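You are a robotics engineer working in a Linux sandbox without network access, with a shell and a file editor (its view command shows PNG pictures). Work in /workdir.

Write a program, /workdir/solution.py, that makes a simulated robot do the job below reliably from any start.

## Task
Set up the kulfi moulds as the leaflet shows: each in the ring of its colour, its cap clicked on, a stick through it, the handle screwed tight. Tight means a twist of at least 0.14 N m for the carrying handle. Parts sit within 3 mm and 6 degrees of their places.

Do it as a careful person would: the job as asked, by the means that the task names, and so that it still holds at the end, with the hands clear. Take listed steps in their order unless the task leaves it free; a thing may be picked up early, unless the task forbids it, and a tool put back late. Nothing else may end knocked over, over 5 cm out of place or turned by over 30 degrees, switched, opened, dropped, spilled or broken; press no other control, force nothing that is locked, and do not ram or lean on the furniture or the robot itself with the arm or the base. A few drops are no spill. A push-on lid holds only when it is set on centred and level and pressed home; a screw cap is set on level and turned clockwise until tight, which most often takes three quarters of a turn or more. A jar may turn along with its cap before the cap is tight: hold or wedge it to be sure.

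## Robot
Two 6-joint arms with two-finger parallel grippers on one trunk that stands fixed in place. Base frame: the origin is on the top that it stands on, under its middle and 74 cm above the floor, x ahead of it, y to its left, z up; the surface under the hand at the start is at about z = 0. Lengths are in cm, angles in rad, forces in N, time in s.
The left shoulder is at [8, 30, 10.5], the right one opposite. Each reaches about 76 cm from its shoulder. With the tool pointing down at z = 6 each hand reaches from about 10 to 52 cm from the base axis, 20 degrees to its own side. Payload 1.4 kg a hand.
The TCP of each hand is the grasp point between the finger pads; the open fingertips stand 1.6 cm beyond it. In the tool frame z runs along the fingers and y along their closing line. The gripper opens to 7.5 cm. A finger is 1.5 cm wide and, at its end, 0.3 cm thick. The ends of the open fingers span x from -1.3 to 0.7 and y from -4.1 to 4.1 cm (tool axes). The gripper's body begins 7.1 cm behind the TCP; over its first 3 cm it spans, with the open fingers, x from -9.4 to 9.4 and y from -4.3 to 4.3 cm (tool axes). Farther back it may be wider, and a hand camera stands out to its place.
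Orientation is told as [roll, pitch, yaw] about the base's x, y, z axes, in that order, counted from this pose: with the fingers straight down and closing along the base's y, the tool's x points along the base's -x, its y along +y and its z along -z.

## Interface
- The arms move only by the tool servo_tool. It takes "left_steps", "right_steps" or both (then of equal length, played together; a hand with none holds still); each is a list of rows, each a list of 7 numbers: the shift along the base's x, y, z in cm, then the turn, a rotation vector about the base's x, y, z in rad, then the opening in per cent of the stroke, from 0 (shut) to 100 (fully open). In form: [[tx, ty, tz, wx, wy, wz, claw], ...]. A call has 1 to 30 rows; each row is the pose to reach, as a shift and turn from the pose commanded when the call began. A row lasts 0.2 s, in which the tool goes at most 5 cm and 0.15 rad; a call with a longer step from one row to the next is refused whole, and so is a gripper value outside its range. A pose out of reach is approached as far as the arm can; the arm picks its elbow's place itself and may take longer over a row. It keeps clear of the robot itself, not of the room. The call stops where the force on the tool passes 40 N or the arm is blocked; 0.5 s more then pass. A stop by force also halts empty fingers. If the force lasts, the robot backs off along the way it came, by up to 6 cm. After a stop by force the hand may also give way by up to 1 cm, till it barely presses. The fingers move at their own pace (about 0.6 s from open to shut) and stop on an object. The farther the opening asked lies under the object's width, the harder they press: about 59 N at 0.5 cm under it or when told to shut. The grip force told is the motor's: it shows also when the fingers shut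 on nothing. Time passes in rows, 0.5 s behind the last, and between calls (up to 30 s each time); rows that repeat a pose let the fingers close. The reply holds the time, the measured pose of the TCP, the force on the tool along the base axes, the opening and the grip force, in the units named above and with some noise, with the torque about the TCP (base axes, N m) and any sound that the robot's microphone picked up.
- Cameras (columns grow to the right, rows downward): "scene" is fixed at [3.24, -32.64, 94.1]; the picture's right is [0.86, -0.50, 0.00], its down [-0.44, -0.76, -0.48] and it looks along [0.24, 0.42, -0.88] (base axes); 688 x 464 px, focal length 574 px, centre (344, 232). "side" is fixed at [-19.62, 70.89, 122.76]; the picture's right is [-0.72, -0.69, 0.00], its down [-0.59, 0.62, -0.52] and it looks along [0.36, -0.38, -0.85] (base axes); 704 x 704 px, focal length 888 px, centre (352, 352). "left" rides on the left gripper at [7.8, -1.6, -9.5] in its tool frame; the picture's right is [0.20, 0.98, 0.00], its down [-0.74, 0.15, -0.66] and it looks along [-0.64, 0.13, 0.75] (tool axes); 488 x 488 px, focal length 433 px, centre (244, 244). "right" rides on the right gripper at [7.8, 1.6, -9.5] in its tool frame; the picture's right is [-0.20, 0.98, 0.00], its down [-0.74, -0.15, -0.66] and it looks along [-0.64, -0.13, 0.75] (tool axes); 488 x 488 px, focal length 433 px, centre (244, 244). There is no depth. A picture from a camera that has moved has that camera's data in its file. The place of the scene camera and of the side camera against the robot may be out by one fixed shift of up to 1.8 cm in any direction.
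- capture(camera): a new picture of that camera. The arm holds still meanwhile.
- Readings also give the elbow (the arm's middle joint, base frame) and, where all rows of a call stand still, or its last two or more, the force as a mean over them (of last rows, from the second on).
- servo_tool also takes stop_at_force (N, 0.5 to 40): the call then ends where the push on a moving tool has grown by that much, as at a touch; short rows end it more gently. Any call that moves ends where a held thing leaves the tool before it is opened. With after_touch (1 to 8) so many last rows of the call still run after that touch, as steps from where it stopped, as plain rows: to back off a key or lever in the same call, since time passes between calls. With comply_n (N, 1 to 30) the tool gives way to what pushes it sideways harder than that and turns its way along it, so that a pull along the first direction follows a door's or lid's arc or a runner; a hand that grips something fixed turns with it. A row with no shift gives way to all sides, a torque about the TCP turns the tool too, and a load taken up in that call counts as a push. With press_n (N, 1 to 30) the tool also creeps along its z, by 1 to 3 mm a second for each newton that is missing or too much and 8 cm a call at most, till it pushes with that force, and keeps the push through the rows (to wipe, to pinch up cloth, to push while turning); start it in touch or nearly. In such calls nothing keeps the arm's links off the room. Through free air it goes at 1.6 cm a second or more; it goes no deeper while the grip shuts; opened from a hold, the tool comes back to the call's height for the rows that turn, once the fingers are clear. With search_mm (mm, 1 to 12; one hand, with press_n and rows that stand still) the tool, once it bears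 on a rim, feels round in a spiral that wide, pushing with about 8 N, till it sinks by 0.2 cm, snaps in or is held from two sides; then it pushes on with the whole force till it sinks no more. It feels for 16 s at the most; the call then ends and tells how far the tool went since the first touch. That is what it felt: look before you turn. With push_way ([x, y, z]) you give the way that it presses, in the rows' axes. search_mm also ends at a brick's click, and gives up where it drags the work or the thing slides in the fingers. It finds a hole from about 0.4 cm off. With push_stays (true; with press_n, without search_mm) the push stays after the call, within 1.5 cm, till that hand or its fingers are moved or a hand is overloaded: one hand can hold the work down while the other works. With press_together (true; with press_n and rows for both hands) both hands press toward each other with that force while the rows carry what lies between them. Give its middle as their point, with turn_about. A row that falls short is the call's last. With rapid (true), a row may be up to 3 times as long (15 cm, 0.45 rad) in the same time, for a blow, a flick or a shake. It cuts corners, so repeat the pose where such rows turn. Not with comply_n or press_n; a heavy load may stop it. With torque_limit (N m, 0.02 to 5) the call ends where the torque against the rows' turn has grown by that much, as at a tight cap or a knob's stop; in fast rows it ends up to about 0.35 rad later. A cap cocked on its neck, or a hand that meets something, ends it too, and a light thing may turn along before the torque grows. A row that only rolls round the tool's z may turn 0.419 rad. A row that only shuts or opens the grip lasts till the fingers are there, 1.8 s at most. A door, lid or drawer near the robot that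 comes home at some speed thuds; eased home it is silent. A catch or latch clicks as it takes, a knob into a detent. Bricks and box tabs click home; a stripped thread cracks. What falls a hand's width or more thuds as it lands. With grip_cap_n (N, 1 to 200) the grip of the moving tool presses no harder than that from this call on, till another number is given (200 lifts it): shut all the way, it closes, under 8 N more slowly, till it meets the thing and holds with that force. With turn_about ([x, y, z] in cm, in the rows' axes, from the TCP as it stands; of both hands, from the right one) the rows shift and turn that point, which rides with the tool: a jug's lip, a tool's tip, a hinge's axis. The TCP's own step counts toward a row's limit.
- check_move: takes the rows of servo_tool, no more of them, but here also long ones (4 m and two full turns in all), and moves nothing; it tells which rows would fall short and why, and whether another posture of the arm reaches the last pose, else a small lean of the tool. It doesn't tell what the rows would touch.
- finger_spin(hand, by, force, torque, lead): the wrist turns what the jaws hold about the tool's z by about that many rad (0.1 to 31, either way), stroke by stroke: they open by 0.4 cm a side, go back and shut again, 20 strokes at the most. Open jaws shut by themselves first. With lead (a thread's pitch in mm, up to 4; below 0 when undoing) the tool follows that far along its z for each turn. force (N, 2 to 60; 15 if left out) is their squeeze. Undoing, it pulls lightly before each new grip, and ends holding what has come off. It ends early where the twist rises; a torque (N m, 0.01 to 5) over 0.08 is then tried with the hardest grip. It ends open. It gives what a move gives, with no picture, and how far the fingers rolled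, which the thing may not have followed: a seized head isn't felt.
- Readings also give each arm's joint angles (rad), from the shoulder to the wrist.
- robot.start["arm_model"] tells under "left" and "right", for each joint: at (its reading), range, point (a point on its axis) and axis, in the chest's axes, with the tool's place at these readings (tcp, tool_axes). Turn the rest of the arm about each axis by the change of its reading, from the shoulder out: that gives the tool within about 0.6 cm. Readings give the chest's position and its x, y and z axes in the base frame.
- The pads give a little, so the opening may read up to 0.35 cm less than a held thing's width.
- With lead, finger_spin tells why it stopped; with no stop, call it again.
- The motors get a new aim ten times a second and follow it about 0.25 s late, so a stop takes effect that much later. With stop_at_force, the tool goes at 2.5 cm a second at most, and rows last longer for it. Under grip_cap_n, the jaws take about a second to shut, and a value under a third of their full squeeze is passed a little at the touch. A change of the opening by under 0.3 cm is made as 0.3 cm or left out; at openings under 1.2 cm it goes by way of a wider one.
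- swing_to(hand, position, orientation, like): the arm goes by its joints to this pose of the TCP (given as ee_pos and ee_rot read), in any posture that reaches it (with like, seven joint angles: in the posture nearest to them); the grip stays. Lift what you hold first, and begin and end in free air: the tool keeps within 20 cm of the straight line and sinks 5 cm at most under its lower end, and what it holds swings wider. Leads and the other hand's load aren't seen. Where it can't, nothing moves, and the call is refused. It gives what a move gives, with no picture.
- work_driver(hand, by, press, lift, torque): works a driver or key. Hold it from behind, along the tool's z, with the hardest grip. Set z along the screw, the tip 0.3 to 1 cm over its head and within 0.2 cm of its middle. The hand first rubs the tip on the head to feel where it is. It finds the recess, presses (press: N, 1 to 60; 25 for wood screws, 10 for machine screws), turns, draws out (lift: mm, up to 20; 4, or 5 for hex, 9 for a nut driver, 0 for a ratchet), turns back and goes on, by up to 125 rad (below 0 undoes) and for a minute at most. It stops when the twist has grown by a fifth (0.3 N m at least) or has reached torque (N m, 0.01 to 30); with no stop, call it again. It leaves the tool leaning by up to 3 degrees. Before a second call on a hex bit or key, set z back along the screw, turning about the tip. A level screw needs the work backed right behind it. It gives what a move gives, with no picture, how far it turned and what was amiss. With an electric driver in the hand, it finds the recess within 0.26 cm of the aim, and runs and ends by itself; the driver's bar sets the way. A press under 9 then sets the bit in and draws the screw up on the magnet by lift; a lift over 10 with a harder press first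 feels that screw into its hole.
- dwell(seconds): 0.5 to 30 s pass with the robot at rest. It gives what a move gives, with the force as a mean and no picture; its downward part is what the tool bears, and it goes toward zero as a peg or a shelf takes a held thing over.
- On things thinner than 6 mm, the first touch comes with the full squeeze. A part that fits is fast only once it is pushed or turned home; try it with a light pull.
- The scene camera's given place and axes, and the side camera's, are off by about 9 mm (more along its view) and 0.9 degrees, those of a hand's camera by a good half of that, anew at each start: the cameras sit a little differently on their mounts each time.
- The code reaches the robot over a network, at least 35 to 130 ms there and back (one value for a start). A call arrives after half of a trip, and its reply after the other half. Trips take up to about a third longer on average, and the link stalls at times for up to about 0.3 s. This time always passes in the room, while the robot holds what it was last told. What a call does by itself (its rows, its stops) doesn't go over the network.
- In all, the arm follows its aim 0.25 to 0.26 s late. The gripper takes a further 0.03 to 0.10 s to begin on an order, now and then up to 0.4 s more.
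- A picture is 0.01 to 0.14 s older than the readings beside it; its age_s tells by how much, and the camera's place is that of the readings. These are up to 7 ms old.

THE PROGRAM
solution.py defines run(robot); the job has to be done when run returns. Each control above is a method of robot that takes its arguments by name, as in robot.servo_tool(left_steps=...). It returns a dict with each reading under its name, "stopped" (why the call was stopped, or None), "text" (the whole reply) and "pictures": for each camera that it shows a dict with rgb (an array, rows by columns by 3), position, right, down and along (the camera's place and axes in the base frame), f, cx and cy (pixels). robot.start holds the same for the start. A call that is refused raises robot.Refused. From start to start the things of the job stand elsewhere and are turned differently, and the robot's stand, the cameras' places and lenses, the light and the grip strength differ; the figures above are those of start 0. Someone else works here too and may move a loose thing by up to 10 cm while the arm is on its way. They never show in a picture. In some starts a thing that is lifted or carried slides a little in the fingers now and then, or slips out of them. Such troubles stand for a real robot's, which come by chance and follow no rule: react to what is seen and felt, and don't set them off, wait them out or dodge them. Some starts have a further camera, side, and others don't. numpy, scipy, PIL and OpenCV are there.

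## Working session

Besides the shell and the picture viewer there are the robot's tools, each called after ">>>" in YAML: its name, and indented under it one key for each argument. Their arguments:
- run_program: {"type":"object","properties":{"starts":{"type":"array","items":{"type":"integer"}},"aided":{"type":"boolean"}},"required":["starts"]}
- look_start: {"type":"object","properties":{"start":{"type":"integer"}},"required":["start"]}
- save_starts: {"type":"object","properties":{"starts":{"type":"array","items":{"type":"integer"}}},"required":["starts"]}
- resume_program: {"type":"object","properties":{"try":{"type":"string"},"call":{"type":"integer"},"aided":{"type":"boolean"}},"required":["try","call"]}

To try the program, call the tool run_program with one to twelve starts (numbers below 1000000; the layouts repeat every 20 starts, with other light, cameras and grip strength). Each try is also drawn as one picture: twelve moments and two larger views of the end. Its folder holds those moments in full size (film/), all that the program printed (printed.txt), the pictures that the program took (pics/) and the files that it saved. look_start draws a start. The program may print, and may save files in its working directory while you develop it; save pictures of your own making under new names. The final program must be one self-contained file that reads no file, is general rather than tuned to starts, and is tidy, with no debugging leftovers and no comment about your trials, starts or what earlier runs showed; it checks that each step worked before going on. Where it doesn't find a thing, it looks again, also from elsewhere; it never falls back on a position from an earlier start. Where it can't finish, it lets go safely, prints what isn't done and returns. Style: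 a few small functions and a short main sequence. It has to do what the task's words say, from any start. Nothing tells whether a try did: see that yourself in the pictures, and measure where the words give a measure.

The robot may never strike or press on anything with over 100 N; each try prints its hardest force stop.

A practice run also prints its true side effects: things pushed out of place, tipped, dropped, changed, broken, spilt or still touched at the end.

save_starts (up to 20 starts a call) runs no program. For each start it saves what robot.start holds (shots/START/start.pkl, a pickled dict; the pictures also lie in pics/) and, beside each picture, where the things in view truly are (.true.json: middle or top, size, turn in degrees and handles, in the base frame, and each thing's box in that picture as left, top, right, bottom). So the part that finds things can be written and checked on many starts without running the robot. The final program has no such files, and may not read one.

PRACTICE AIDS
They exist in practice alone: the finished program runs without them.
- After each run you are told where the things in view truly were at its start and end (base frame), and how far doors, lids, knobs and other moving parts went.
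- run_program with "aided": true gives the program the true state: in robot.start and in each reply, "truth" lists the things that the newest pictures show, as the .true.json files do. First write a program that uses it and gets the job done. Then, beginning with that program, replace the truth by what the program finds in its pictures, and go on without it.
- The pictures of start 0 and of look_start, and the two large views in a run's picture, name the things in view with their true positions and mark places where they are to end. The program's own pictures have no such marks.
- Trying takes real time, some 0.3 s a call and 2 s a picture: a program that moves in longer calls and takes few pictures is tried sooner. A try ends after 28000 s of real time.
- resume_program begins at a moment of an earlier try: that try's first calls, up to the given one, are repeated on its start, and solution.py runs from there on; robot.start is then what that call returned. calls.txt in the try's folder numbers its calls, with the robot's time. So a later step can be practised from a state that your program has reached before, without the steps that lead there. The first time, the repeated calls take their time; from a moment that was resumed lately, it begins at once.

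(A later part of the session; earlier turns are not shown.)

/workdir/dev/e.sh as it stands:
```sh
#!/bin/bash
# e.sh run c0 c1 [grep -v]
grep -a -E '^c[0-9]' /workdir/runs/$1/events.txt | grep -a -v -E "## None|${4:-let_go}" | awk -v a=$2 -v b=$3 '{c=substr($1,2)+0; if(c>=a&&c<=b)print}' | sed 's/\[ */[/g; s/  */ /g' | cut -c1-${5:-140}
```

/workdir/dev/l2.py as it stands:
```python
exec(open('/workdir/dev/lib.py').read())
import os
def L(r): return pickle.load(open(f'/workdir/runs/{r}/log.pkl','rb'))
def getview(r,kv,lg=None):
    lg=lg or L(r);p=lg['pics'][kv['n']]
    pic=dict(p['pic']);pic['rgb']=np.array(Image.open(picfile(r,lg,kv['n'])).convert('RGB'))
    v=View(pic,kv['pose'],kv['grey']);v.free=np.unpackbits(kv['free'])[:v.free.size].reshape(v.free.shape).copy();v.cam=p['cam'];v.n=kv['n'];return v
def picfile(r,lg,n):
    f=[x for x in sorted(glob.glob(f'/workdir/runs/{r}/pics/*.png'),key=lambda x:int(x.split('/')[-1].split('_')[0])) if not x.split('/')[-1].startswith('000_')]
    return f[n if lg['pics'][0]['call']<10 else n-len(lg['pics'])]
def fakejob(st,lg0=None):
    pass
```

```bash
cd /workdir; dev/e.sh 034_start87 745 870 'let_go|fit \?' | uniq
```

```text
c745 p153 t1293 fit CAP white f0.98 s0.74 n128 [-0.02 0. 0. ] [-0.2 -0.7 -0. ]
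c745 p153 t1293 fit STICK wood f0.86 s0.77 n68 [-0.05 0.01 -0.03] [0. -0.8 -0. ]
c745 p153 t1293 miss [-0.07 -0.01] 1.74 [-0.19 -1.16]
c750 p153 t1300 .settle [-0.23 -0.23 -0.42 -0.89 0.42 -0.15] [0.2 0. 0.8]
c751 p154 t1300 fit CAP white f0.98 s0.70 n76 [-0.02 -0. 0. ] [0.2 0.4 0. ]
c752 p155 t1300 fit CAP white f0.98 s0.74 n128 [-0.01 0. 0. ] [-0.4 -0.8 -0. ]
c752 p155 t1300 fit STICK wood f0.92 s0.76 n67 [-0.14 0.02 0. ] [-0.2 -0.5 0.1]
c752 p155 t1300 miss [0.08 0.5 ] 1.25 [0.84 -0.52]
c760 p155 t1310 .settle [0.1 0.11 -0.07 -0.04 -0.37 -0.18] [1.7 1.3 0.2]
c761 p156 t1310 fit CAP white f0.98 s0.82 n84 [-0.01 -0.01 0. ] [0. -0.1 -0. ]
c762 p157 t1310 fit CAP white f0.98 s0.73 n128 [-0.02 0.02 0. ] [-0.5 -0.8 -0. ]
c762 p157 t1310 fit STICK wood f0.91 s0.83 n67 [0.14 0. -0.14] [0.1 1.2 -0.1]
c762 p157 t1310 miss [-0.23 -0.18] 0.7 [-0.91 1.09]
c766 p157 t1316 .settle [-0.06 -0.01 -0.19 0.52 -0.37 0.2 ] [1.8 1.9 0.1]
c767 p158 t1316 fit CAP white f0.98 s0.80 n87 [-0.02 -0.02 0. ] [0. 0.1 0. ]
c768 p159 t1316 fit CAP white f0.98 s0.75 n128 [-0.01 0.03 0. ] [-0.6 -0.8 -0. ]
c768 p159 t1316 fit STICK wood f0.93 s0.83 n67 [0.09 -0.01 -0.01] [0. 0.6 -0. ]
c768 p159 t1316 miss [0.09 -0.04] 0.86 [-1.06 0.76]
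c773 p159 t1323 ready [-0.04 -0.03 11.33] [-2.5 -1.8 -1.5]
c775 p159 t1326 dipped [0.36 0.36 10.61] [-1.8 -2. 2.3]
c776 p159 t1328 enter [1.16 1.5 10.36] [2.1 2.3 3.8]
c780 p159 t1334 .settle [-0.03 -0. -0.21 -0.2 0.18 -0.03] [0.7 -0.1 -0.6]
c781 p160 t1334 fit CAP white f0.98 s0.46 n71 [0.3 0.26 0. ] [0.3 -0.2 -0. ]
c782 p161 t1334 fit CAP white f0.98 s0.37 n128 [0.53 0.7 0. ] [-0.5 0.5 0. ]
c782 p161 t1334 fit STICK wood f0.87 s0.74 n69 [-0.09 -0.01 0.29] [-0.1 -1.9 0. ]
c782 p161 t1334 miss [0.27 -0.03] 2.0 [0.8 -0.96]
c787 p161 t1341 .settle [0.03 -0.06 -0.19 -0.36 0.09 0.1 ] [-4.1 -4. -2.5]
c788 p162 t1341 fit CAP white f0.98 s0.45 n86 [0.33 0.36 0.01] [0.4 -0.5 -0. ]
c789 p163 t1341 fit CAP white f0.98 s0.35 n129 [0.43 0.66 -0. ] [-0.1 0.5 0. ]
c789 p163 t1341 fit STICK wood f0.89 s0.83 n68 [-0.04 -0.07 0.33] [-0. 1.5 0. ]
c789 p163 t1341 miss [-0.01 -0.02] 1.02 [-2.33 1.34]
c795 p163 t1349 .settle [-0.09 0.01 0.16 2.5 -1.3 0.53] [0.3 -0.1 0. ]
c796 p164 t1349 fit CAP white f0.98 s0.43 n86 [0.3 0.33 0.01] [0.2 -0.1 -0. ]
c797 p165 t1349 fit CAP white f0.98 s0.34 n118 [0.35 0.72 -0. ] [-0.4 0.5 0. ]
c797 p165 t1349 fit STICK wood f0.86 s0.85 n68 [-0.1 0.02 0.04] [0.2 -1.9 -0.1]
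c797 p165 t1349 miss [0.12 0.11] 0.58 [-1.12 0.01]
c801 p165 t1355 .settle [-0.02 -0.1 0.16 1.18 -0.49 0.25] [-0.5 -2. 0.3]
c802 p166 t1355 fit CAP white f0.98 s0.45 n90 [0.3 0.33 0.01] [-0.4 -0.5 -0. ]
c803 p167 t1355 fit CAP white f0.98 s0.38 n114 [0.38 0.74 -0. ] [-0.3 0.7 0. ]
c803 p167 t1355 fit STICK wood f0.90 s0.83 n68 [0. 0.01 0. ] [0. 0.2 -0. ]
c803 p167 t1355 miss [0.01 0.09] 0.53 [-1.29 0.37]
c807 p167 t1360 ready [0.14 0.11 11.05] [0.5 0.3 0.7]
c809 p167 t1363 dipped [0.11 0.08 10.25] [-2. -2.1 1.8]
c810 p167 t1366 enter [0.48 0.47 10.18] [0.1 2.7 4. ]
c812 p167 t1369 .settle [-0.01 -0.04 -0.02 -0.16 0.12 0.07] [-1.7 -2.3 -1. ]
c813 p168 t1369 fit CAP white f0.98 s0.39 n82 [0.37 0.52 -0. ] [0.1 0.1 0. ]
c814 p169 t1369 fit CAP white f0.98 s0.28 n128 [0.15 -0.31 0. ] [-0. -0.2 -0. ]
c814 p169 t1369 fit STICK wood f0.88 s0.81 n68 [0.02 -0. -0.08] [-0.3 -0. 0.1]
c814 p169 t1369 miss [-0.15 0.13] 1.9 [0.59 0.09]
c819 p169 t1376 .settle [-0.14 -0.27 -0.27 -0.63 0.24 0.2 ] [-1.6 -1.5 -1.3]
c820 p170 t1376 fit CAP white f0.98 s0.43 n86 [0.44 0.57 0. ] [0.7 -0.9 -0. ]
c821 p171 t1376 fit CAP white f0.98 s0.26 n128 [0.11 -0.23 -0. ] [0.2 0. 0. ]
c821 p171 t1376 fit STICK wood f0.89 s0.82 n69 [-0. -0.01 0.08] [0.2 -0.2 -0.1]
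c821 p171 t1376 miss [0.15 0.27] 0.89 [0.31 -0.47]
c823 p171 t1379 .settle [0.01 -0.04 -0.1 -0.01 0.38 0.03] [-1.6 -1.5 -1.3]
c824 p172 t1379 fit CAP white f0.98 s0.49 n88 [0.5 0.61 0. ] [-0.7 -0.1 -0. ]
c825 p173 t1379 fit CAP white f0.98 s0.25 n118 [0.23 -0.34 0. ] [-0.2 0.3 0. ]
c825 p173 t1379 fit STICK wood f0.87 s0.80 n68 [-0.02 0.02 -0.05] [0. 0.1 -0. ]
c825 p173 t1379 miss [-0.02 0.05] 0.83 [-0.16 -0.15]
c826 p173 t1381 ready [-0.03 0.08 11.4 ] [-0.7 -1.5 -0.2]
c828 p173 t1384 dipped [-0.03 0.04 10.38] [-1.3 -1.7 1.9]
c829 p173 t1387 enter [0.34 0.54 10.17] [1.6 2.5 6.3]
c830 p173 t1388 FAILED the white stick doesn't go in
c847 p179 t1431 fit CAP yellow f0.99 s0.82 n367 [0.05 0.1 -0.03] [0.2 -1. -0. ]
c847 p179 t1431 inspect yellow cap 0.82 0.99 [0.02 0.09 -0.03]
c847 p179 t1431 FAILED the yellow stick can't be put there as it is held
c862 p185 t1460 fit CAP white f0.69 s0.41 n264 [0.49 0.57 0.19] [-2.2 -1. 0. ]
c862 p185 t1460 inspect white cap 0.41 0.69 [0.46 0.64 0.18]
c866 p186 t1474 fit STICK wood f0.99 s0.88 n34 [0.02 -0.04 0.04] [0.1 -0.3 -0.1]
c866 p186 t1474 fit CAP white f0.98 s0.40 n86 [0.36 0.51 0. ] [-0.3 -0.1 -0. ]
c866 p186 t1474 .find_seat [0.96 0.44 0.99 1.22 -0.02 0.06] tilt 29
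c866 p186 t1474 FAILED the white stick can't be put there as it is held
c869 p187 t1482 fit STICK wood f0.99 s0.84 n34 [-0.16 0.13 -0.07] [0.2 -0.5 -0.1]
c870 p187 t1484 .settle [-0.02 0.03 -0.03 0.01 0.13 0.28] [0. 0.9 0.8]
```

```bash
cd /workdir; cat src/20_arm.py; cat > dev/t_dips.py <<'E'
import re,glob,numpy as np
num=lambda s:[float(x) for x in re.findall(r'-?\d+\.?\d*',s)]
for f in sorted(glob.glob('/workdir/runs/03[24]_*/events.txt')):
    kind=None;q=None;side=None
    for l in open(f,errors='ignore'):
        w=l.split()
        if len(w)<4: continue
        if w[3]=='.take': kind='stick' if 'stick' in l else None; side='left' if ' left ' in l else 'right'
        if w[3]=='.find_seat': q=num(l.split('.find_seat')[1])
        if not kind: continue
        if w[3]=='ready': r=num(l.split('ready')[1])
        if w[3]=='dipped': d=num(l.split('dipped')[1])
        if w[3]=='enter':
            e=num(l.split('enter')[1]);ok=e[2]<9.25
            print(f[14:25],w[0],side[0],'q1 %.2f q2 %.2f tilt %d'%(q[1],q[2],q[6]),'ready %.2f %.2f'%(np.hypot(*r[:2]),r[2]),'dip %.2f %.2f fz %.1f'%(np.hypot(*d[:2]),d[2],d[5]),'enter %.2f %.2f'%(np.hypot(*e[:2]),e[2]),'' if ok else 'MISS')
E
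python3 dev/t_dips.py > /tmp/dips.txt; grep -c . /tmp/dips.txt; grep MISS /tmp/dips.txt | head -50; echo; grep -v MISS /tmp/dips.txt | sort -k15,15nr | head -25;  echo; grep -v MISS /tmp/dips.txt | sort -k5,5nr | head -14; echo;  grep -v MISS /tmp/dips.txt | sort -k14,14nr | head -8
```

```text
# ---------------------------------------------------------------- arms

FRICTION = np.array([4, 12, 12, 12, 10, 8]) * 1e-3     # how far each joint stops short of its command
STIFFNESS = np.array([80, 80, 80, 10, 10, 10]) * 100   # N cm / rad
WRIST_LEAD = np.array([0, 0, 0, 0.55, 0.55, 0.55])     # rows by which the slower joints are led
SHOULDER, FULL_OPENING = np.eye(6)[1], 7.5


def eased(n):
    shares = np.arange(1, n + 1) / n
    return shares - np.sin(2 * np.pi * shares) / 9


class Failed(Exception):
    """A step did not work."""


class Arm:
    """One arm. Joint angles are as the motors read them; poses are true ones, by the calibrated base and joint offsets."""

    def __init__(self, robot, side):
        self.robot, self.side = robot, side
        self.nominal = self.base = BASES[side]
        self.offset = np.zeros(6)
        self.opening, self.snapped = FULL_OPENING, False
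        self.note(robot.start)
        self.aim = self.q

    def note(self, reply):
        side = self.side
        pose = shift(reply[side + "_ee_pos"])
        pose[:3, :3] = Rotation.from_euler("xyz", reply[side + "_ee_rot"]).as_matrix()
        self.q = inverse(self.nominal, pose @ turn(1, np.pi))
        self.width = reply[side + "_grip_width"]
        self.force, self.torque = np.array(reply[side + "_force"]), np.array(reply[side + "_wrist_torque"])
        self.snapped |= "snap" in reply.get("text", "")
        self.reply = reply

    def links(self, q):
        return links(self.base, q + self.offset + droop(q))

    def forward(self, q):
        return self.links(q)[-1]

    def inverse(self, pose):
        q = inverse(self.base, pose) - self.offset
        return q - droop(q - droop(q))

    @property
    def pose(self):
        return self.forward(self.q)

    def jacobian(self, point):
        """Shift of a point that rides with the tool, and turn of the tool, for each joint."""
        return difference(self.forward(self.q + 1e-5 * np.eye(6)) @ shift(point), self.pose @ shift(point)).T / 1e-5

    def send(self, commands, **options):
        """Plays commanded joint angles as rows, in as many calls as it takes. Tells whether a torque limit ended them."""
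        commands = np.clip(commands, np.minimum(LOWER + 0.015 - [0, 0, 0.1, 0, 0, 0], self.aim), np.maximum(UPPER - 0.015, self.aim))
        poses = [forward(self.nominal, self.aim)]
        for pose in forward(self.nominal, commands):
            n = int(max(np.linalg.norm(pos(pose) - pos(poses[-1])) / 4.9, np.linalg.norm(rotvec(pose @ inv(poses[-1]))) / 0.147)) + 1
            poses.extend(between(poses[-1], pose, np.arange(1, n + 1) / n))
        for first in range(0, len(poses) - 1, 30):
            part = np.array(poses[first + 1:first + 31])
            rows = np.c_[difference(part, poses[first]), np.full(len(part), 100 * self.opening / FULL_OPENING)].tolist()
            try:
                self.note(self.robot.servo_tool(**{self.side + "_steps": rows}, **options))
            except self.robot.Refused as refusal:
                raise Failed(f"a move was refused: {refusal}")
            stop = self.reply["stopped"]
            if stop or "out of reach" in self.reply["text"]:
                self.aim, twisted = self.q, "torque grew" in (stop or "")
                if twisted or not stop and np.linalg.norm(pos(forward(self.nominal, self.q) - poses[-1])) < 2.5:
                    return twisted
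                raise Failed(f"the {self.side} arm was stopped: {stop or 'out of reach'}")
            self.aim = inverse(self.nominal, part[-1])
        self.aim = commands[-1]
        return False

    def follow(self, path, rest=1, **options):
        """Moves through joint angles, one set a row, making up for friction and for the slow wrist."""
        path = np.vstack([self.q, np.clip(path, LOWER, UPPER), np.clip(path[-1], LOWER, UPPER)])
        held, slack, commands = self.q, np.clip(self.aim - self.q, -2.5 * FRICTION, 2.5 * FRICTION), []
        for before, now, after in zip(path, path[1:], path[2:]):
            way, moves = np.sign(now - held), abs(now - held) > 1e-3
            slack = np.where(moves, way * np.maximum(way * slack, FRICTION), slack)
            held = np.where(moves, now, held)
            commands.append(held + slack + WRIST_LEAD * (after - before) / 2 * (len(path) > 3))
        commands += [held + slack] * rest
        return self.send(commands, **options)

    def swing(self, stops):
        """Moves through free air from one set of joint angles to the next."""
        path = []
        for a, b in zip([self.q] + stops, stops):
            poses = self.forward(a + np.outer(np.linspace(0, 1, 9), b - a))
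            steps = difference(poses[1:], poses[:-1])
            rows = np.maximum(np.linalg.norm(steps[:, :3], axis=1) / 2.9, np.linalg.norm(steps[:, 3:], axis=1) / 0.085).sum()
            path.extend(a + np.outer(eased(int(max(rows, abs(b - a).max() / 0.12)) + 1), b - a))
        self.follow(np.array(path))
        short = stops[-1] - self.q
        self.aim = self.aim - np.where(abs(short) > 0.03, 1, 0.2) * short

    def line(self, goal, step=3.0, rest=1):
        """Moves the tool straight to goal, easing in and out; a joint at its limit stays there."""
        way = difference(goal, self.pose)
        n = int(max(np.linalg.norm(way[:3]) / step, np.linalg.norm(way[3:]) / 0.09)) + 1
        path = self.inverse(between(self.pose, goal, eased(n)))
        if joint_room(path).min() < -0.25:
            raise Failed("a straight move leaves the arm's reach")
        self.follow(path, rest)

    def arc(self, goal, point, height):
        """The pose from which the shoulder alone lowers a point that rides with the tool by height, ending at goal."""
        return self.forward(self.inverse(goal).clip(LOWER - 0.2) + SHOULDER * height / self.jacobian(point)[2, 1])

    def dip(self, goal, point):
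        """Brings a point to the height at which goal has it. The shoulder does it alone, so that no other joint's friction throws it aside."""
        rise = pos((goal - self.pose) @ shift(point))[2]
        if abs(rise) > 0.12:
            self.follow(self.q + np.outer(eased(int(abs(rise) / 0.25) + 1), SHOULDER * rise / self.jacobian(point)[2, 1]))

    def trim(self, goal, point, within):
        """Brings a point the last millimetres sideways to where goal has it, with the wrist alone."""
        weights = np.array([1, 1, 0.1, 2, 2, 2])
        for _ in range(4):
            miss = difference(goal @ shift(point), self.pose @ shift(point))
            if np.hypot(*miss[:2]) < within:
                return
            change = np.linalg.lstsq(weights[:, None] * self.jacobian(point)[:, 3:], weights * miss, rcond=None)[0]
            self.follow(np.array([self.q + np.r_[0, 0, 0, change]]))

    def settle(self, goal, point=(0, 0, 0), within=0.08, height=0.25):
        """Brings a point that rides with the tool to where goal has it."""
        for _ in range(4):
            miss = difference(goal @ shift(point), self.pose @ shift(point))
            if np.hypot(*miss[:2]) > 0.6 or abs(miss[2]) > 0.8 or np.linalg.norm(miss[3:]) > 2.5 * DEG:
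                self.line(goal, 0.6, rest=0)
            elif abs(miss[2]) > height:
                self.dip(goal, point)
        self.trim(goal, point, within)

    def press(self, force, point=(0, 0, 0), rows=4):
        """Bears down through a point that rides with the tool, by leading the soft joints."""
        bend = self.jacobian(point)[2] * -force / STIFFNESS
        self.send(self.aim + np.outer(np.arange(1, rows + 1) / rows, bend))

    def relax(self):
        """Stops pressing on whatever the tool bears on."""
        self.send([self.q + np.clip(self.aim - self.q, -FRICTION, FRICTION) / 2])

    def grip(self, opening, force=None):
        self.opening = opening
        self.send([self.aim], **({"grip_cap_n": force} if force else {}))
146
034_start85 c673 r q1 0.41 q2 1.04 tilt 30 ready 0.38 11.05 dip 1.10 10.61 fz 2.9 enter 2.22 10.23 MISS
034_start85 c689 r q1 0.41 q2 1.04 tilt 30 ready 0.12 11.23 dip 0.48 11.07 fz 5.3 enter 1.94 10.53 MISS
034_start85 c723 r q1 0.41 q2 1.04 tilt 30 ready 0.16 10.57 dip 0.26 10.29 fz 1.9 enter 0.21 10.20 MISS
034_start85 c896 l q1 0.31 q2 1.21 tilt 16 ready 0.04 11.00 dip 0.51 10.25 fz 0.4 enter 1.08 10.11 MISS
034_start85 c917 l q1 0.31 q2 1.21 tilt 16 ready 0.01 11.07 dip 0.35 10.25 fz 2.3 enter 1.53 9.86 MISS
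034_start85 c939 l q1 0.31 q2 1.21 tilt 16 ready 0.05 11.06 dip 0.05 10.15 fz 2.0 enter 1.22 9.82 MISS
034_start85 c969 l q1 0.31 q2 1.20 tilt 15 ready 0.03 10.79 dip 0.14 10.35 fz 3.3 enter 1.38 9.89 MISS
034_start85 c1000 l q1 0.31 q2 1.20 tilt 15 ready 0.12 10.89 dip 0.04 10.29 fz 1.9 enter 1.29 9.86 MISS
034_start85 c1012 l q1 0.31 q2 1.20 tilt 15 ready 0.04 11.07 dip 0.02 10.03 fz -0.9 enter 0.76 9.47 MISS
034_start85 c1049 l q1 0.36 q2 1.13 tilt 14 ready 0.04 10.94 dip 0.19 10.06 fz 1.0 enter 0.94 9.65 MISS
034_start85 c1070 l q1 0.36 q2 1.13 tilt 14 ready 0.09 11.03 dip 0.06 10.26 fz 2.9 enter 1.06 9.91 MISS
034_start85 c1096 l q1 0.36 q2 1.13 tilt 14 ready 0.13 11.00 dip 0.21 9.93 fz 2.2 enter 0.86 9.64 MISS
034_start85 c1236 r q1 -0.02 q2 1.78 tilt 43 ready 0.05 11.20 dip 0.12 10.36 fz 0.5 enter 1.53 9.99 MISS
034_start85 c1264 r q1 -0.02 q2 1.78 tilt 43 ready 0.01 11.00 dip 0.04 10.22 fz 2.1 enter 1.31 9.86 MISS
034_start85 c1302 r q1 -0.02 q2 1.78 tilt 43 ready 0.06 11.05 dip 0.14 10.28 fz 0.9 enter 1.15 10.05 MISS
034_start85 c1348 r q1 0.05 q2 1.73 tilt 42 ready 0.14 10.98 dip 0.14 9.55 fz 0.9 enter 0.84 9.46 MISS
034_start85 c1380 r q1 0.05 q2 1.73 tilt 42 ready 0.04 11.01 dip 0.10 9.56 fz -0.1 enter 0.83 9.42 MISS
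034_start85 c1503 l q1 0.13 q2 1.46 tilt 24 ready 0.05 11.08 dip 0.10 10.04 fz 1.4 enter 0.85 10.00 MISS
034_start85 c1525 l q1 0.13 q2 1.46 tilt 24 ready 0.09 10.96 dip 0.47 10.43 fz 3.9 enter 1.01 9.37 MISS
034_start85 c1542 l q1 0.13 q2 1.46 tilt 24 ready 0.06 11.26 dip 0.09 9.99 fz -0.7 enter 0.24 9.37 MISS
034_start87 c776 r q1 0.45 q2 1.00 tilt 30 ready 0.05 11.33 dip 0.51 10.61 fz 2.3 enter 1.90 10.36 MISS
034_start87 c810 r q1 0.45 q2 1.00 tilt 30 ready 0.18 11.05 dip 0.14 10.25 fz 1.8 enter 0.67 10.18 MISS
034_start87 c829 r q1 0.45 q2 1.00 tilt 30 ready 0.09 11.40 dip 0.05 10.38 fz 1.9 enter 0.64 10.17 MISS
034_start87 c953 r q1 0.17 q2 1.57 tilt 44 ready 0.04 11.02 dip 0.19 10.24 fz 0.9 enter 0.82 10.02 MISS
034_start87 c987 r q1 0.17 q2 1.57 tilt 44 ready 0.03 11.10 dip 0.30 9.97 fz 1.9 enter 0.80 9.75 MISS
034_start87 c1013 r q1 0.17 q2 1.57 tilt 44 ready 0.11 10.92 dip 0.04 10.16 fz 1.3 enter 0.70 9.81 MISS
034_start87 c1049 r q1 0.12 q2 1.64 tilt 46 ready 0.03 11.09 dip 0.03 10.11 fz 1.8 enter 0.61 9.85 MISS
034_start87 c1080 r q1 0.12 q2 1.64 tilt 46 ready 0.04 11.18 dip 0.08 10.06 fz 1.5 enter 0.68 9.78 MISS
034_start87 c1116 r q1 0.12 q2 1.64 tilt 46 ready 0.02 11.36 dip 0.09 10.02 fz 0.8 enter 0.64 9.72 MISS
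034_start87 c1159 r q1 0.11 q2 1.66 tilt 47 ready 0.01 11.04 dip 0.06 10.13 fz 1.2 enter 0.68 9.82 MISS
034_start87 c1181 r q1 0.11 q2 1.66 tilt 47 ready 0.01 10.79 dip 0.16 10.13 fz 2.0 enter 0.72 9.83 MISS
034_start87 c1200 r q1 0.11 q2 1.66 tilt 47 ready 0.04 11.04 dip 0.09 10.09 fz 0.7 enter 0.74 9.80 MISS
034_start87 c1245 r q1 0.08 q2 1.74 tilt 50 ready 0.01 11.24 dip 0.06 10.11 fz 1.8 enter 0.44 9.90 MISS
034_start87 c1259 r q1 0.08 q2 1.74 tilt 50 ready 0.06 11.26 dip 0.13 10.13 fz 1.7 enter 0.42 9.93 MISS
034_start87 c1276 r q1 0.08 q2 1.74 tilt 50 ready 0.04 11.01 dip 0.05 10.19 fz 1.6 enter 0.54 9.94 MISS
034_start87 c1310 r q1 0.08 q2 1.76 tilt 51 ready 0.05 10.70 dip 0.04 9.98 fz 1.6 enter 0.29 9.93 MISS
034_start87 c1326 r q1 0.08 q2 1.76 tilt 51 ready 0.07 10.89 dip 0.26 10.76 fz 3.9 enter 0.64 10.69 MISS
034_start87 c1345 r q1 0.08 q2 1.76 tilt 51 ready 0.09 11.03 dip 0.05 10.27 fz 2.4 enter 0.25 9.99 MISS
034_start89 c583 l q1 -0.61 q2 2.01 tilt 37 ready 0.38 10.97 dip 1.45 10.34 fz 4.3 enter 1.09 9.56 MISS

034_start81 c660 r q1 -0.66 q2 1.99 tilt 29 ready 0.08 10.96 dip 0.29 10.52 fz 0.3 enter 0.26 8.84 
034_start81 c724 r q1 -0.73 q2 2.11 tilt 40 ready 0.01 11.40 dip 0.04 10.24 fz -1.3 enter 0.17 8.78 
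032_start59 c967 r q1 0.42 q2 1.11 tilt 38 ready 0.01 11.14 dip 0.02 10.22 fz 0.1 enter 0.08 7.85 
032_start75 c538 l q1 -0.72 q2 2.00 tilt 30 ready 0.23 10.95 dip 0.22 10.19 fz -1.5 enter 0.24 8.98 
032_start75 c741 r q1 0.43 q2 0.99 tilt 31 ready 0.11 11.34 dip 0.12 10.18 fz 0.5 enter 0.52 9.16 
032_start50 c743 r q1 0.17 q2 1.31 tilt 23 ready 0.04 11.04 dip 0.30 10.16 fz 0.4 enter 0.44 8.30 
034_start84 c691 l q1 0.07 q2 1.51 tilt 30 ready 0.06 10.92 dip 0.19 10.15 fz 1.4 enter 0.09 8.69 
034_start97 c925 l q1 -0.09 q2 1.74 tilt 36 ready 0.05 11.02 dip 0.19 10.15 fz 1.6 enter 0.05 8.49 
032_start78 c830 l q1 -0.69 q2 1.97 tilt 30 ready 0.03 11.02 dip 0.39 10.14 fz 0.5 enter 0.12 9.01 
032_start63 c649 l q1 -0.56 q2 1.96 tilt 31 ready 0.02 10.87 dip 0.12 10.11 fz 2.1 enter 0.17 8.90 
034_start84 c611 l q1 -0.29 q2 1.86 tilt 38 ready 0.04 10.92 dip 0.06 10.11 fz 0.5 enter 0.03 8.72 
034_start84 c726 l q1 -0.07 q2 1.64 tilt 29 ready 0.14 11.16 dip 0.13 10.11 fz -1.1 enter 0.04 8.85 
032_start63 c693 l q1 -0.75 q2 2.08 tilt 39 ready 0.06 10.88 dip 0.05 10.10 fz -1.4 enter 0.10 8.91 
032_start66 c842 r q1 0.18 q2 1.38 tilt 30 ready 0.03 11.02 dip 0.11 10.10 fz 0.1 enter 0.14 8.36 
034_start82 c734 r q1 0.29 q2 1.17 tilt 30 ready 0.12 10.89 dip 0.21 10.10 fz -1.1 enter 0.00 8.21 
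032_start78 c697 l q1 -0.50 q2 1.90 tilt 30 ready 0.04 11.12 dip 0.10 10.09 fz 0.4 enter 0.14 8.63 
034_start85 c763 r q1 0.27 q2 1.26 tilt 28 ready 0.01 11.10 dip 0.14 10.09 fz 0.5 enter 0.09 8.33 
034_start85 c860 l q1 0.10 q2 1.51 tilt 26 ready 0.01 11.11 dip 0.05 10.09 fz 1.2 enter 0.07 8.58 
034_start89 c801 l q1 -0.27 q2 1.79 tilt 30 ready 0.04 10.98 dip 0.11 10.08 fz 0.4 enter 0.04 8.61 
034_start97 c841 r q1 0.42 q2 1.04 tilt 30 ready 0.03 11.08 dip 0.20 10.08 fz 1.3 enter 0.04 8.03 
034_start82 c776 r q1 0.39 q2 1.06 tilt 30 ready 0.03 11.10 dip 0.13 10.07 fz 0.8 enter 0.06 8.15 
034_start95 c598 l q1 -0.83 q2 2.08 tilt 39 ready 0.05 10.75 dip 0.13 10.07 fz -1.5 enter 0.01 8.93 
032_start63 c736 l q1 -0.31 q2 1.83 tilt 30 ready 0.02 11.09 dip 0.10 10.06 fz -0.7 enter 0.07 8.84 
034_start95 c634 l q1 -0.58 q2 1.96 tilt 30 ready 0.10 10.88 dip 0.17 10.06 fz -0.6 enter 0.06 8.87 
032_start63 c812 l q1 -0.35 q2 1.92 tilt 39 ready 0.05 10.93 dip 0.14 10.05 fz -0.9 enter 0.12 8.72 

032_start72 c785 r q1 0.49 q2 1.01 tilt 38 ready 0.04 11.19 dip 0.08 9.90 fz -0.9 enter 0.09 7.79 
032_start54 c917 r q1 0.45 q2 1.00 tilt 30 ready 0.10 11.31 dip 0.07 10.02 fz -2.4 enter 0.22 7.82 
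032_start75 c741 r q1 0.43 q2 0.99 tilt 31 ready 0.11 11.34 dip 0.12 10.18 fz 0.5 enter 0.52 9.16 
032_start59 c967 r q1 0.42 q2 1.11 tilt 38 ready 0.01 11.14 dip 0.02 10.22 fz 0.1 enter 0.08 7.85 
034_start97 c841 r q1 0.42 q2 1.04 tilt 30 ready 0.03 11.08 dip 0.20 10.08 fz 1.3 enter 0.04 8.03 
034_start89 c524 r q1 0.41 q2 1.13 tilt 38 ready 0.04 11.14 dip 0.21 10.01 fz -0.6 enter 0.17 9.09 
034_start82 c776 r q1 0.39 q2 1.06 tilt 30 ready 0.03 11.10 dip 0.13 10.07 fz 0.8 enter 0.06 8.15 
032_start62 c830 r q1 0.38 q2 1.08 tilt 30 ready 0.15 11.17 dip 0.13 9.91 fz -2.1 enter 0.13 7.66 
032_start54 c811 r q1 0.32 q2 1.14 tilt 30 ready 0.07 11.13 dip 0.13 10.01 fz 0.3 enter 0.09 8.18 
034_start82 c820 r q1 0.32 q2 1.12 tilt 22 ready 0.02 11.11 dip 0.12 9.81 fz 0.6 enter 0.11 8.13 
032_start66 c877 r q1 0.31 q2 1.30 tilt 38 ready 0.02 11.11 dip 0.04 9.71 fz -1.0 enter 0.21 8.48 
034_start82 c734 r q1 0.29 q2 1.17 tilt 30 ready 0.12 10.89 dip 0.21 10.10 fz -1.1 enter 0.00 8.21 
034_start85 c805 r q1 0.29 q2 1.32 tilt 38 ready 0.04 11.05 dip 0.19 9.71 fz -1.8 enter 0.07 8.02 
034_start85 c763 r q1 0.27 q2 1.26 tilt 28 ready 0.01 11.10 dip 0.14 10.09 fz 0.5 enter 0.09 8.33 

034_start88 c719 l q1 -0.03 q2 1.59 tilt 29 ready 0.04 10.72 dip 0.44 9.69 fz -0.5 enter 0.12 8.87 
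032_start78 c830 l q1 -0.69 q2 1.97 tilt 30 ready 0.03 11.02 dip 0.39 10.14 fz 0.5 enter 0.12 9.01 
034_start82 c674 l q1 -0.42 q2 1.96 tilt 38 ready 0.03 11.16 dip 0.31 9.87 fz -1.1 enter 0.14 8.73 
032_start50 c743 r q1 0.17 q2 1.31 tilt 23 ready 0.04 11.04 dip 0.30 10.16 fz 0.4 enter 0.44 8.30 
034_start81 c660 r q1 -0.66 q2 1.99 tilt 29 ready 0.08 10.96 dip 0.29 10.52 fz 0.3 enter 0.26 8.84 
034_start97 c716 l q1 -0.61 q2 2.05 tilt 37 ready 0.07 10.69 dip 0.28 9.97 fz 0.6 enter 0.11 8.94 
032_start59 c892 l q1 -0.30 q2 1.83 tilt 31 ready 0.01 11.02 dip 0.24 9.94 fz 0.9 enter 0.05 8.62 
032_start75 c538 l q1 -0.72 q2 2.00 tilt 30 ready 0.23 10.95 dip 0.22 10.19 fz -1.5 enter 0.24 8.98 
```

```bash
cd /workdir; cat >> dev/t_dips.py <<'E'
print('----')
R=[]
for f in sorted(glob.glob('/workdir/runs/03[24]_*/events.txt')):
    kind=None
    for l in open(f,errors='ignore'):
        w=l.split()
        if len(w)<4: continue
        if w[3]=='.take': kind='stick' if 'stick' in l else None;first=True
        if w[3]=='.find_seat': q=num(l.split('.find_seat')[1])
        if not kind: continue
        if w[3]=='ready': r=num(l.split('ready')[1])
        if w[3]=='dipped' and first:
            d=num(l.split('dipped')[1]);first=False;u=np.array([np.cos(q[0]),np.sin(q[0])]);v=np.array([-u[1],u[0]])
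            R.append([q[1],u@r[:2],u@d[:2],v@d[:2]])
R=np.array(R)
for a,b in((-1,-.5),(-.5,-.2),(-.2,.1),(.1,.3),(.3,.6)):
    m=(R[:,0]>a)&(R[:,0]<=b);print(a,b,m.sum(),np.median(R[m,1:],0).round(2),np.sort(R[m,2]).round(2)[[0,1,2,-4,-3,-2,-1]])
E
python3 dev/t_dips.py | sed -n '/----/,$p'; python3 dev/vm.py 1 4 034_start85 124 126 130 227 034_start87 159 161 184 185
```

```text
----
-1 -0.5 34 [-0.    0.01 -0.  ] [-0.38 -0.26 -0.2   0.16  0.17  0.28  1.42]
-0.5 -0.2 32 [-0.01  0.02 -0.03] [-0.18 -0.12 -0.09  0.11  0.13  0.23  0.29]
-0.2 0.1 23 [-0.03  0.    0.02] [-0.43 -0.15 -0.1   0.11  0.14  0.19  0.21]
0.1 0.3 9 [-0.    0.03 -0.02] [-0.18 -0.09 -0.06  0.1   0.18  0.2   0.3 ]
0.3 0.6 14 [ 0.    0.08 -0.01] [-0.2  -0.12 -0.11  0.21  0.5   0.51  1.1 ]
```

View /workdir/v/m.png

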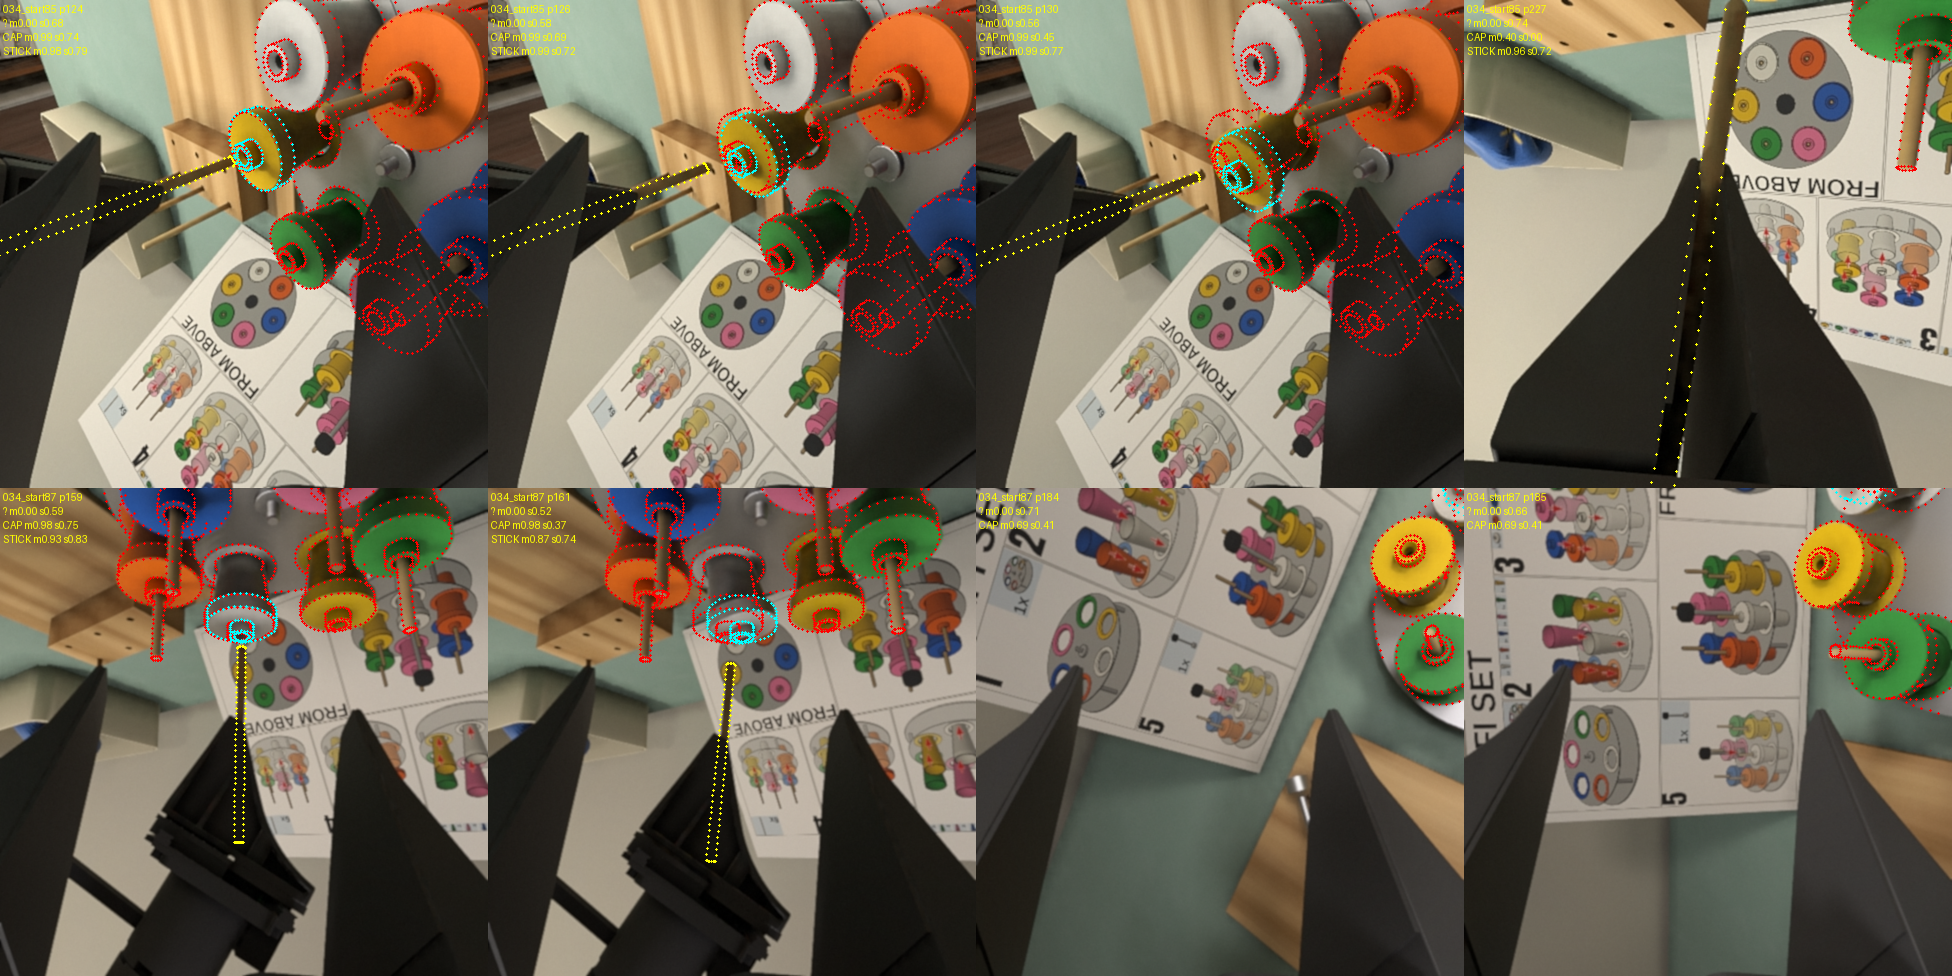

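```bash
cd /workdir; dev/e.sh 034_start81 542 700 'let_go|fit \?|settle|fit CAP|fit STICK w|miss' | uniq | head -40; python3 dev/vm.py 1 4 034_start81 101 102 132 139 192 195 205 206
```

```text
c542 p100 t912 inspect pink cap 0.76 0.99 [0.08 -0.02 -0.07]
c542 p100 t912 inspect blue cap 0.77 0.99 [-0.03 -0.13 0.04]
c542 p100 t912 inspect orange cap 0.76 0.99 [0.07 -0.08 -0. ]
c542 p100 t912 inspect white cap 0.69 0.98 [0.02 -0.06 -0. ]
c542 p100 t912 inspect yellow cap 0.77 0.99 [0.09 -0.07 -0.07]
c542 p100 t912 inspect green cap 0.76 0.99 [0. -0.01 -0.08]
c542 p100 t912 MOVE 17 call 542 white stick right 1.4 False 0.2
c545 p101 t931 fit STICK_IN_HOLDER wood f0.96 s0.76 n83 [0.29 -0.04 0.17] [4. -0.5 -0.5]
c545 p101 t931 .spot white stick 
c547 p102 t932 fit STICK_IN_HOLDER wood f0.41 s0.26 n83 [-0.01 -0.01 -0.14] [0.2 -0. -0. ]
c547 p102 t932 FAILED the white stick isn't where it was
c581 p117 t1007 search white stick 10 0.3 
c585 p119 t1014 search white stick 12 0.17 
c613 p129 t1102 search white stick 22 0.26 
c620 p131 t1124 MOVE 18 call 547 white stick right 0.5 False 0.2
c624 p132 t1141 fit STICK_IN_HOLDER wood f0.98 s0.82 n83 [-0.07 -0.52 -0.07] [0.4 -0.7 0. ]
c624 p132 t1141 .spot white stick 
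c626 p133 t1143 fit STICK_IN_HOLDER wood f0.97 s0.82 n83 [0.03 0.07 0.12] [0. -0.7 0.1]
c626 p133 t1143 .spot white stick 
c633 p133 t1153 .take white stick right cost 0.5 tilt 28 w 0.48 held [-0.56 0. 6.59]
c635 p134 t1158 .find_seat [0.4 -0.66 1.99 1.24 -0.01 0.06] tilt 29
c638 p134 t1169 .watch [-10.71 23.19 7.36]
c657 p138 t1188 ready [-0.08 -0.01 10.96] [0.4 0.8 -0.3]
c659 p138 t1190 dipped [-0.29 0.01 10.52] [0.8 0.9 0.3]
c660 p138 t1193 enter [0.22 -0.13 8.84] [0.8 -1.1 1.3]
c661 p138 t1194 stick [0.16 -0.12 7.9 ] [1.1 -1.3 1.5]
c664 p138 t1198 MOVE 19 call 664 orange stick right 1.6 False 0.2
c668 p139 t1212 fit STICK_IN_HOLDER wood f0.35 s0.35 n83 [0.78 0.34 0.11] [0.1 -0.1 -0. ]
c668 p139 t1212 FAILED the orange stick isn't where it was
c679 p144 t1236 MOVE 20 call 668 orange stick right 2.5 False 0.2
c681 p145 t1243 fit STICK_IN_HOLDER wood f0.99 s0.79 n83 [0.24 0.49 -0.1 ] [-0.9 0.7 -0. ]
c681 p145 t1243 .spot orange stick 
c683 p146 t1246 fit STICK_IN_HOLDER wood f0.99 s0.92 n76 [0.56 0.25 0.2 ] [-0.5 -0.1 0. ]
c683 p146 t1246 .spot orange stick 
c685 p147 t1247 fit STICK_IN_HOLDER wood f0.99 s0.96 n76 [-0.19 -0.02 0.1 ] [-0.6 0.1 0. ]
c685 p147 t1247 .spot orange stick 
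c693 p147 t1258 .take orange stick right cost 2.5 tilt 48 w 0.41 held [-0.59 0. 5.4 ]
c695 p148 t1267 .find_seat [0.78 -0.73 2.11 0.99 -0.12 0.23] tilt 40
c698 p148 t1277 .watch [-11.36 23.12 7.14]
```

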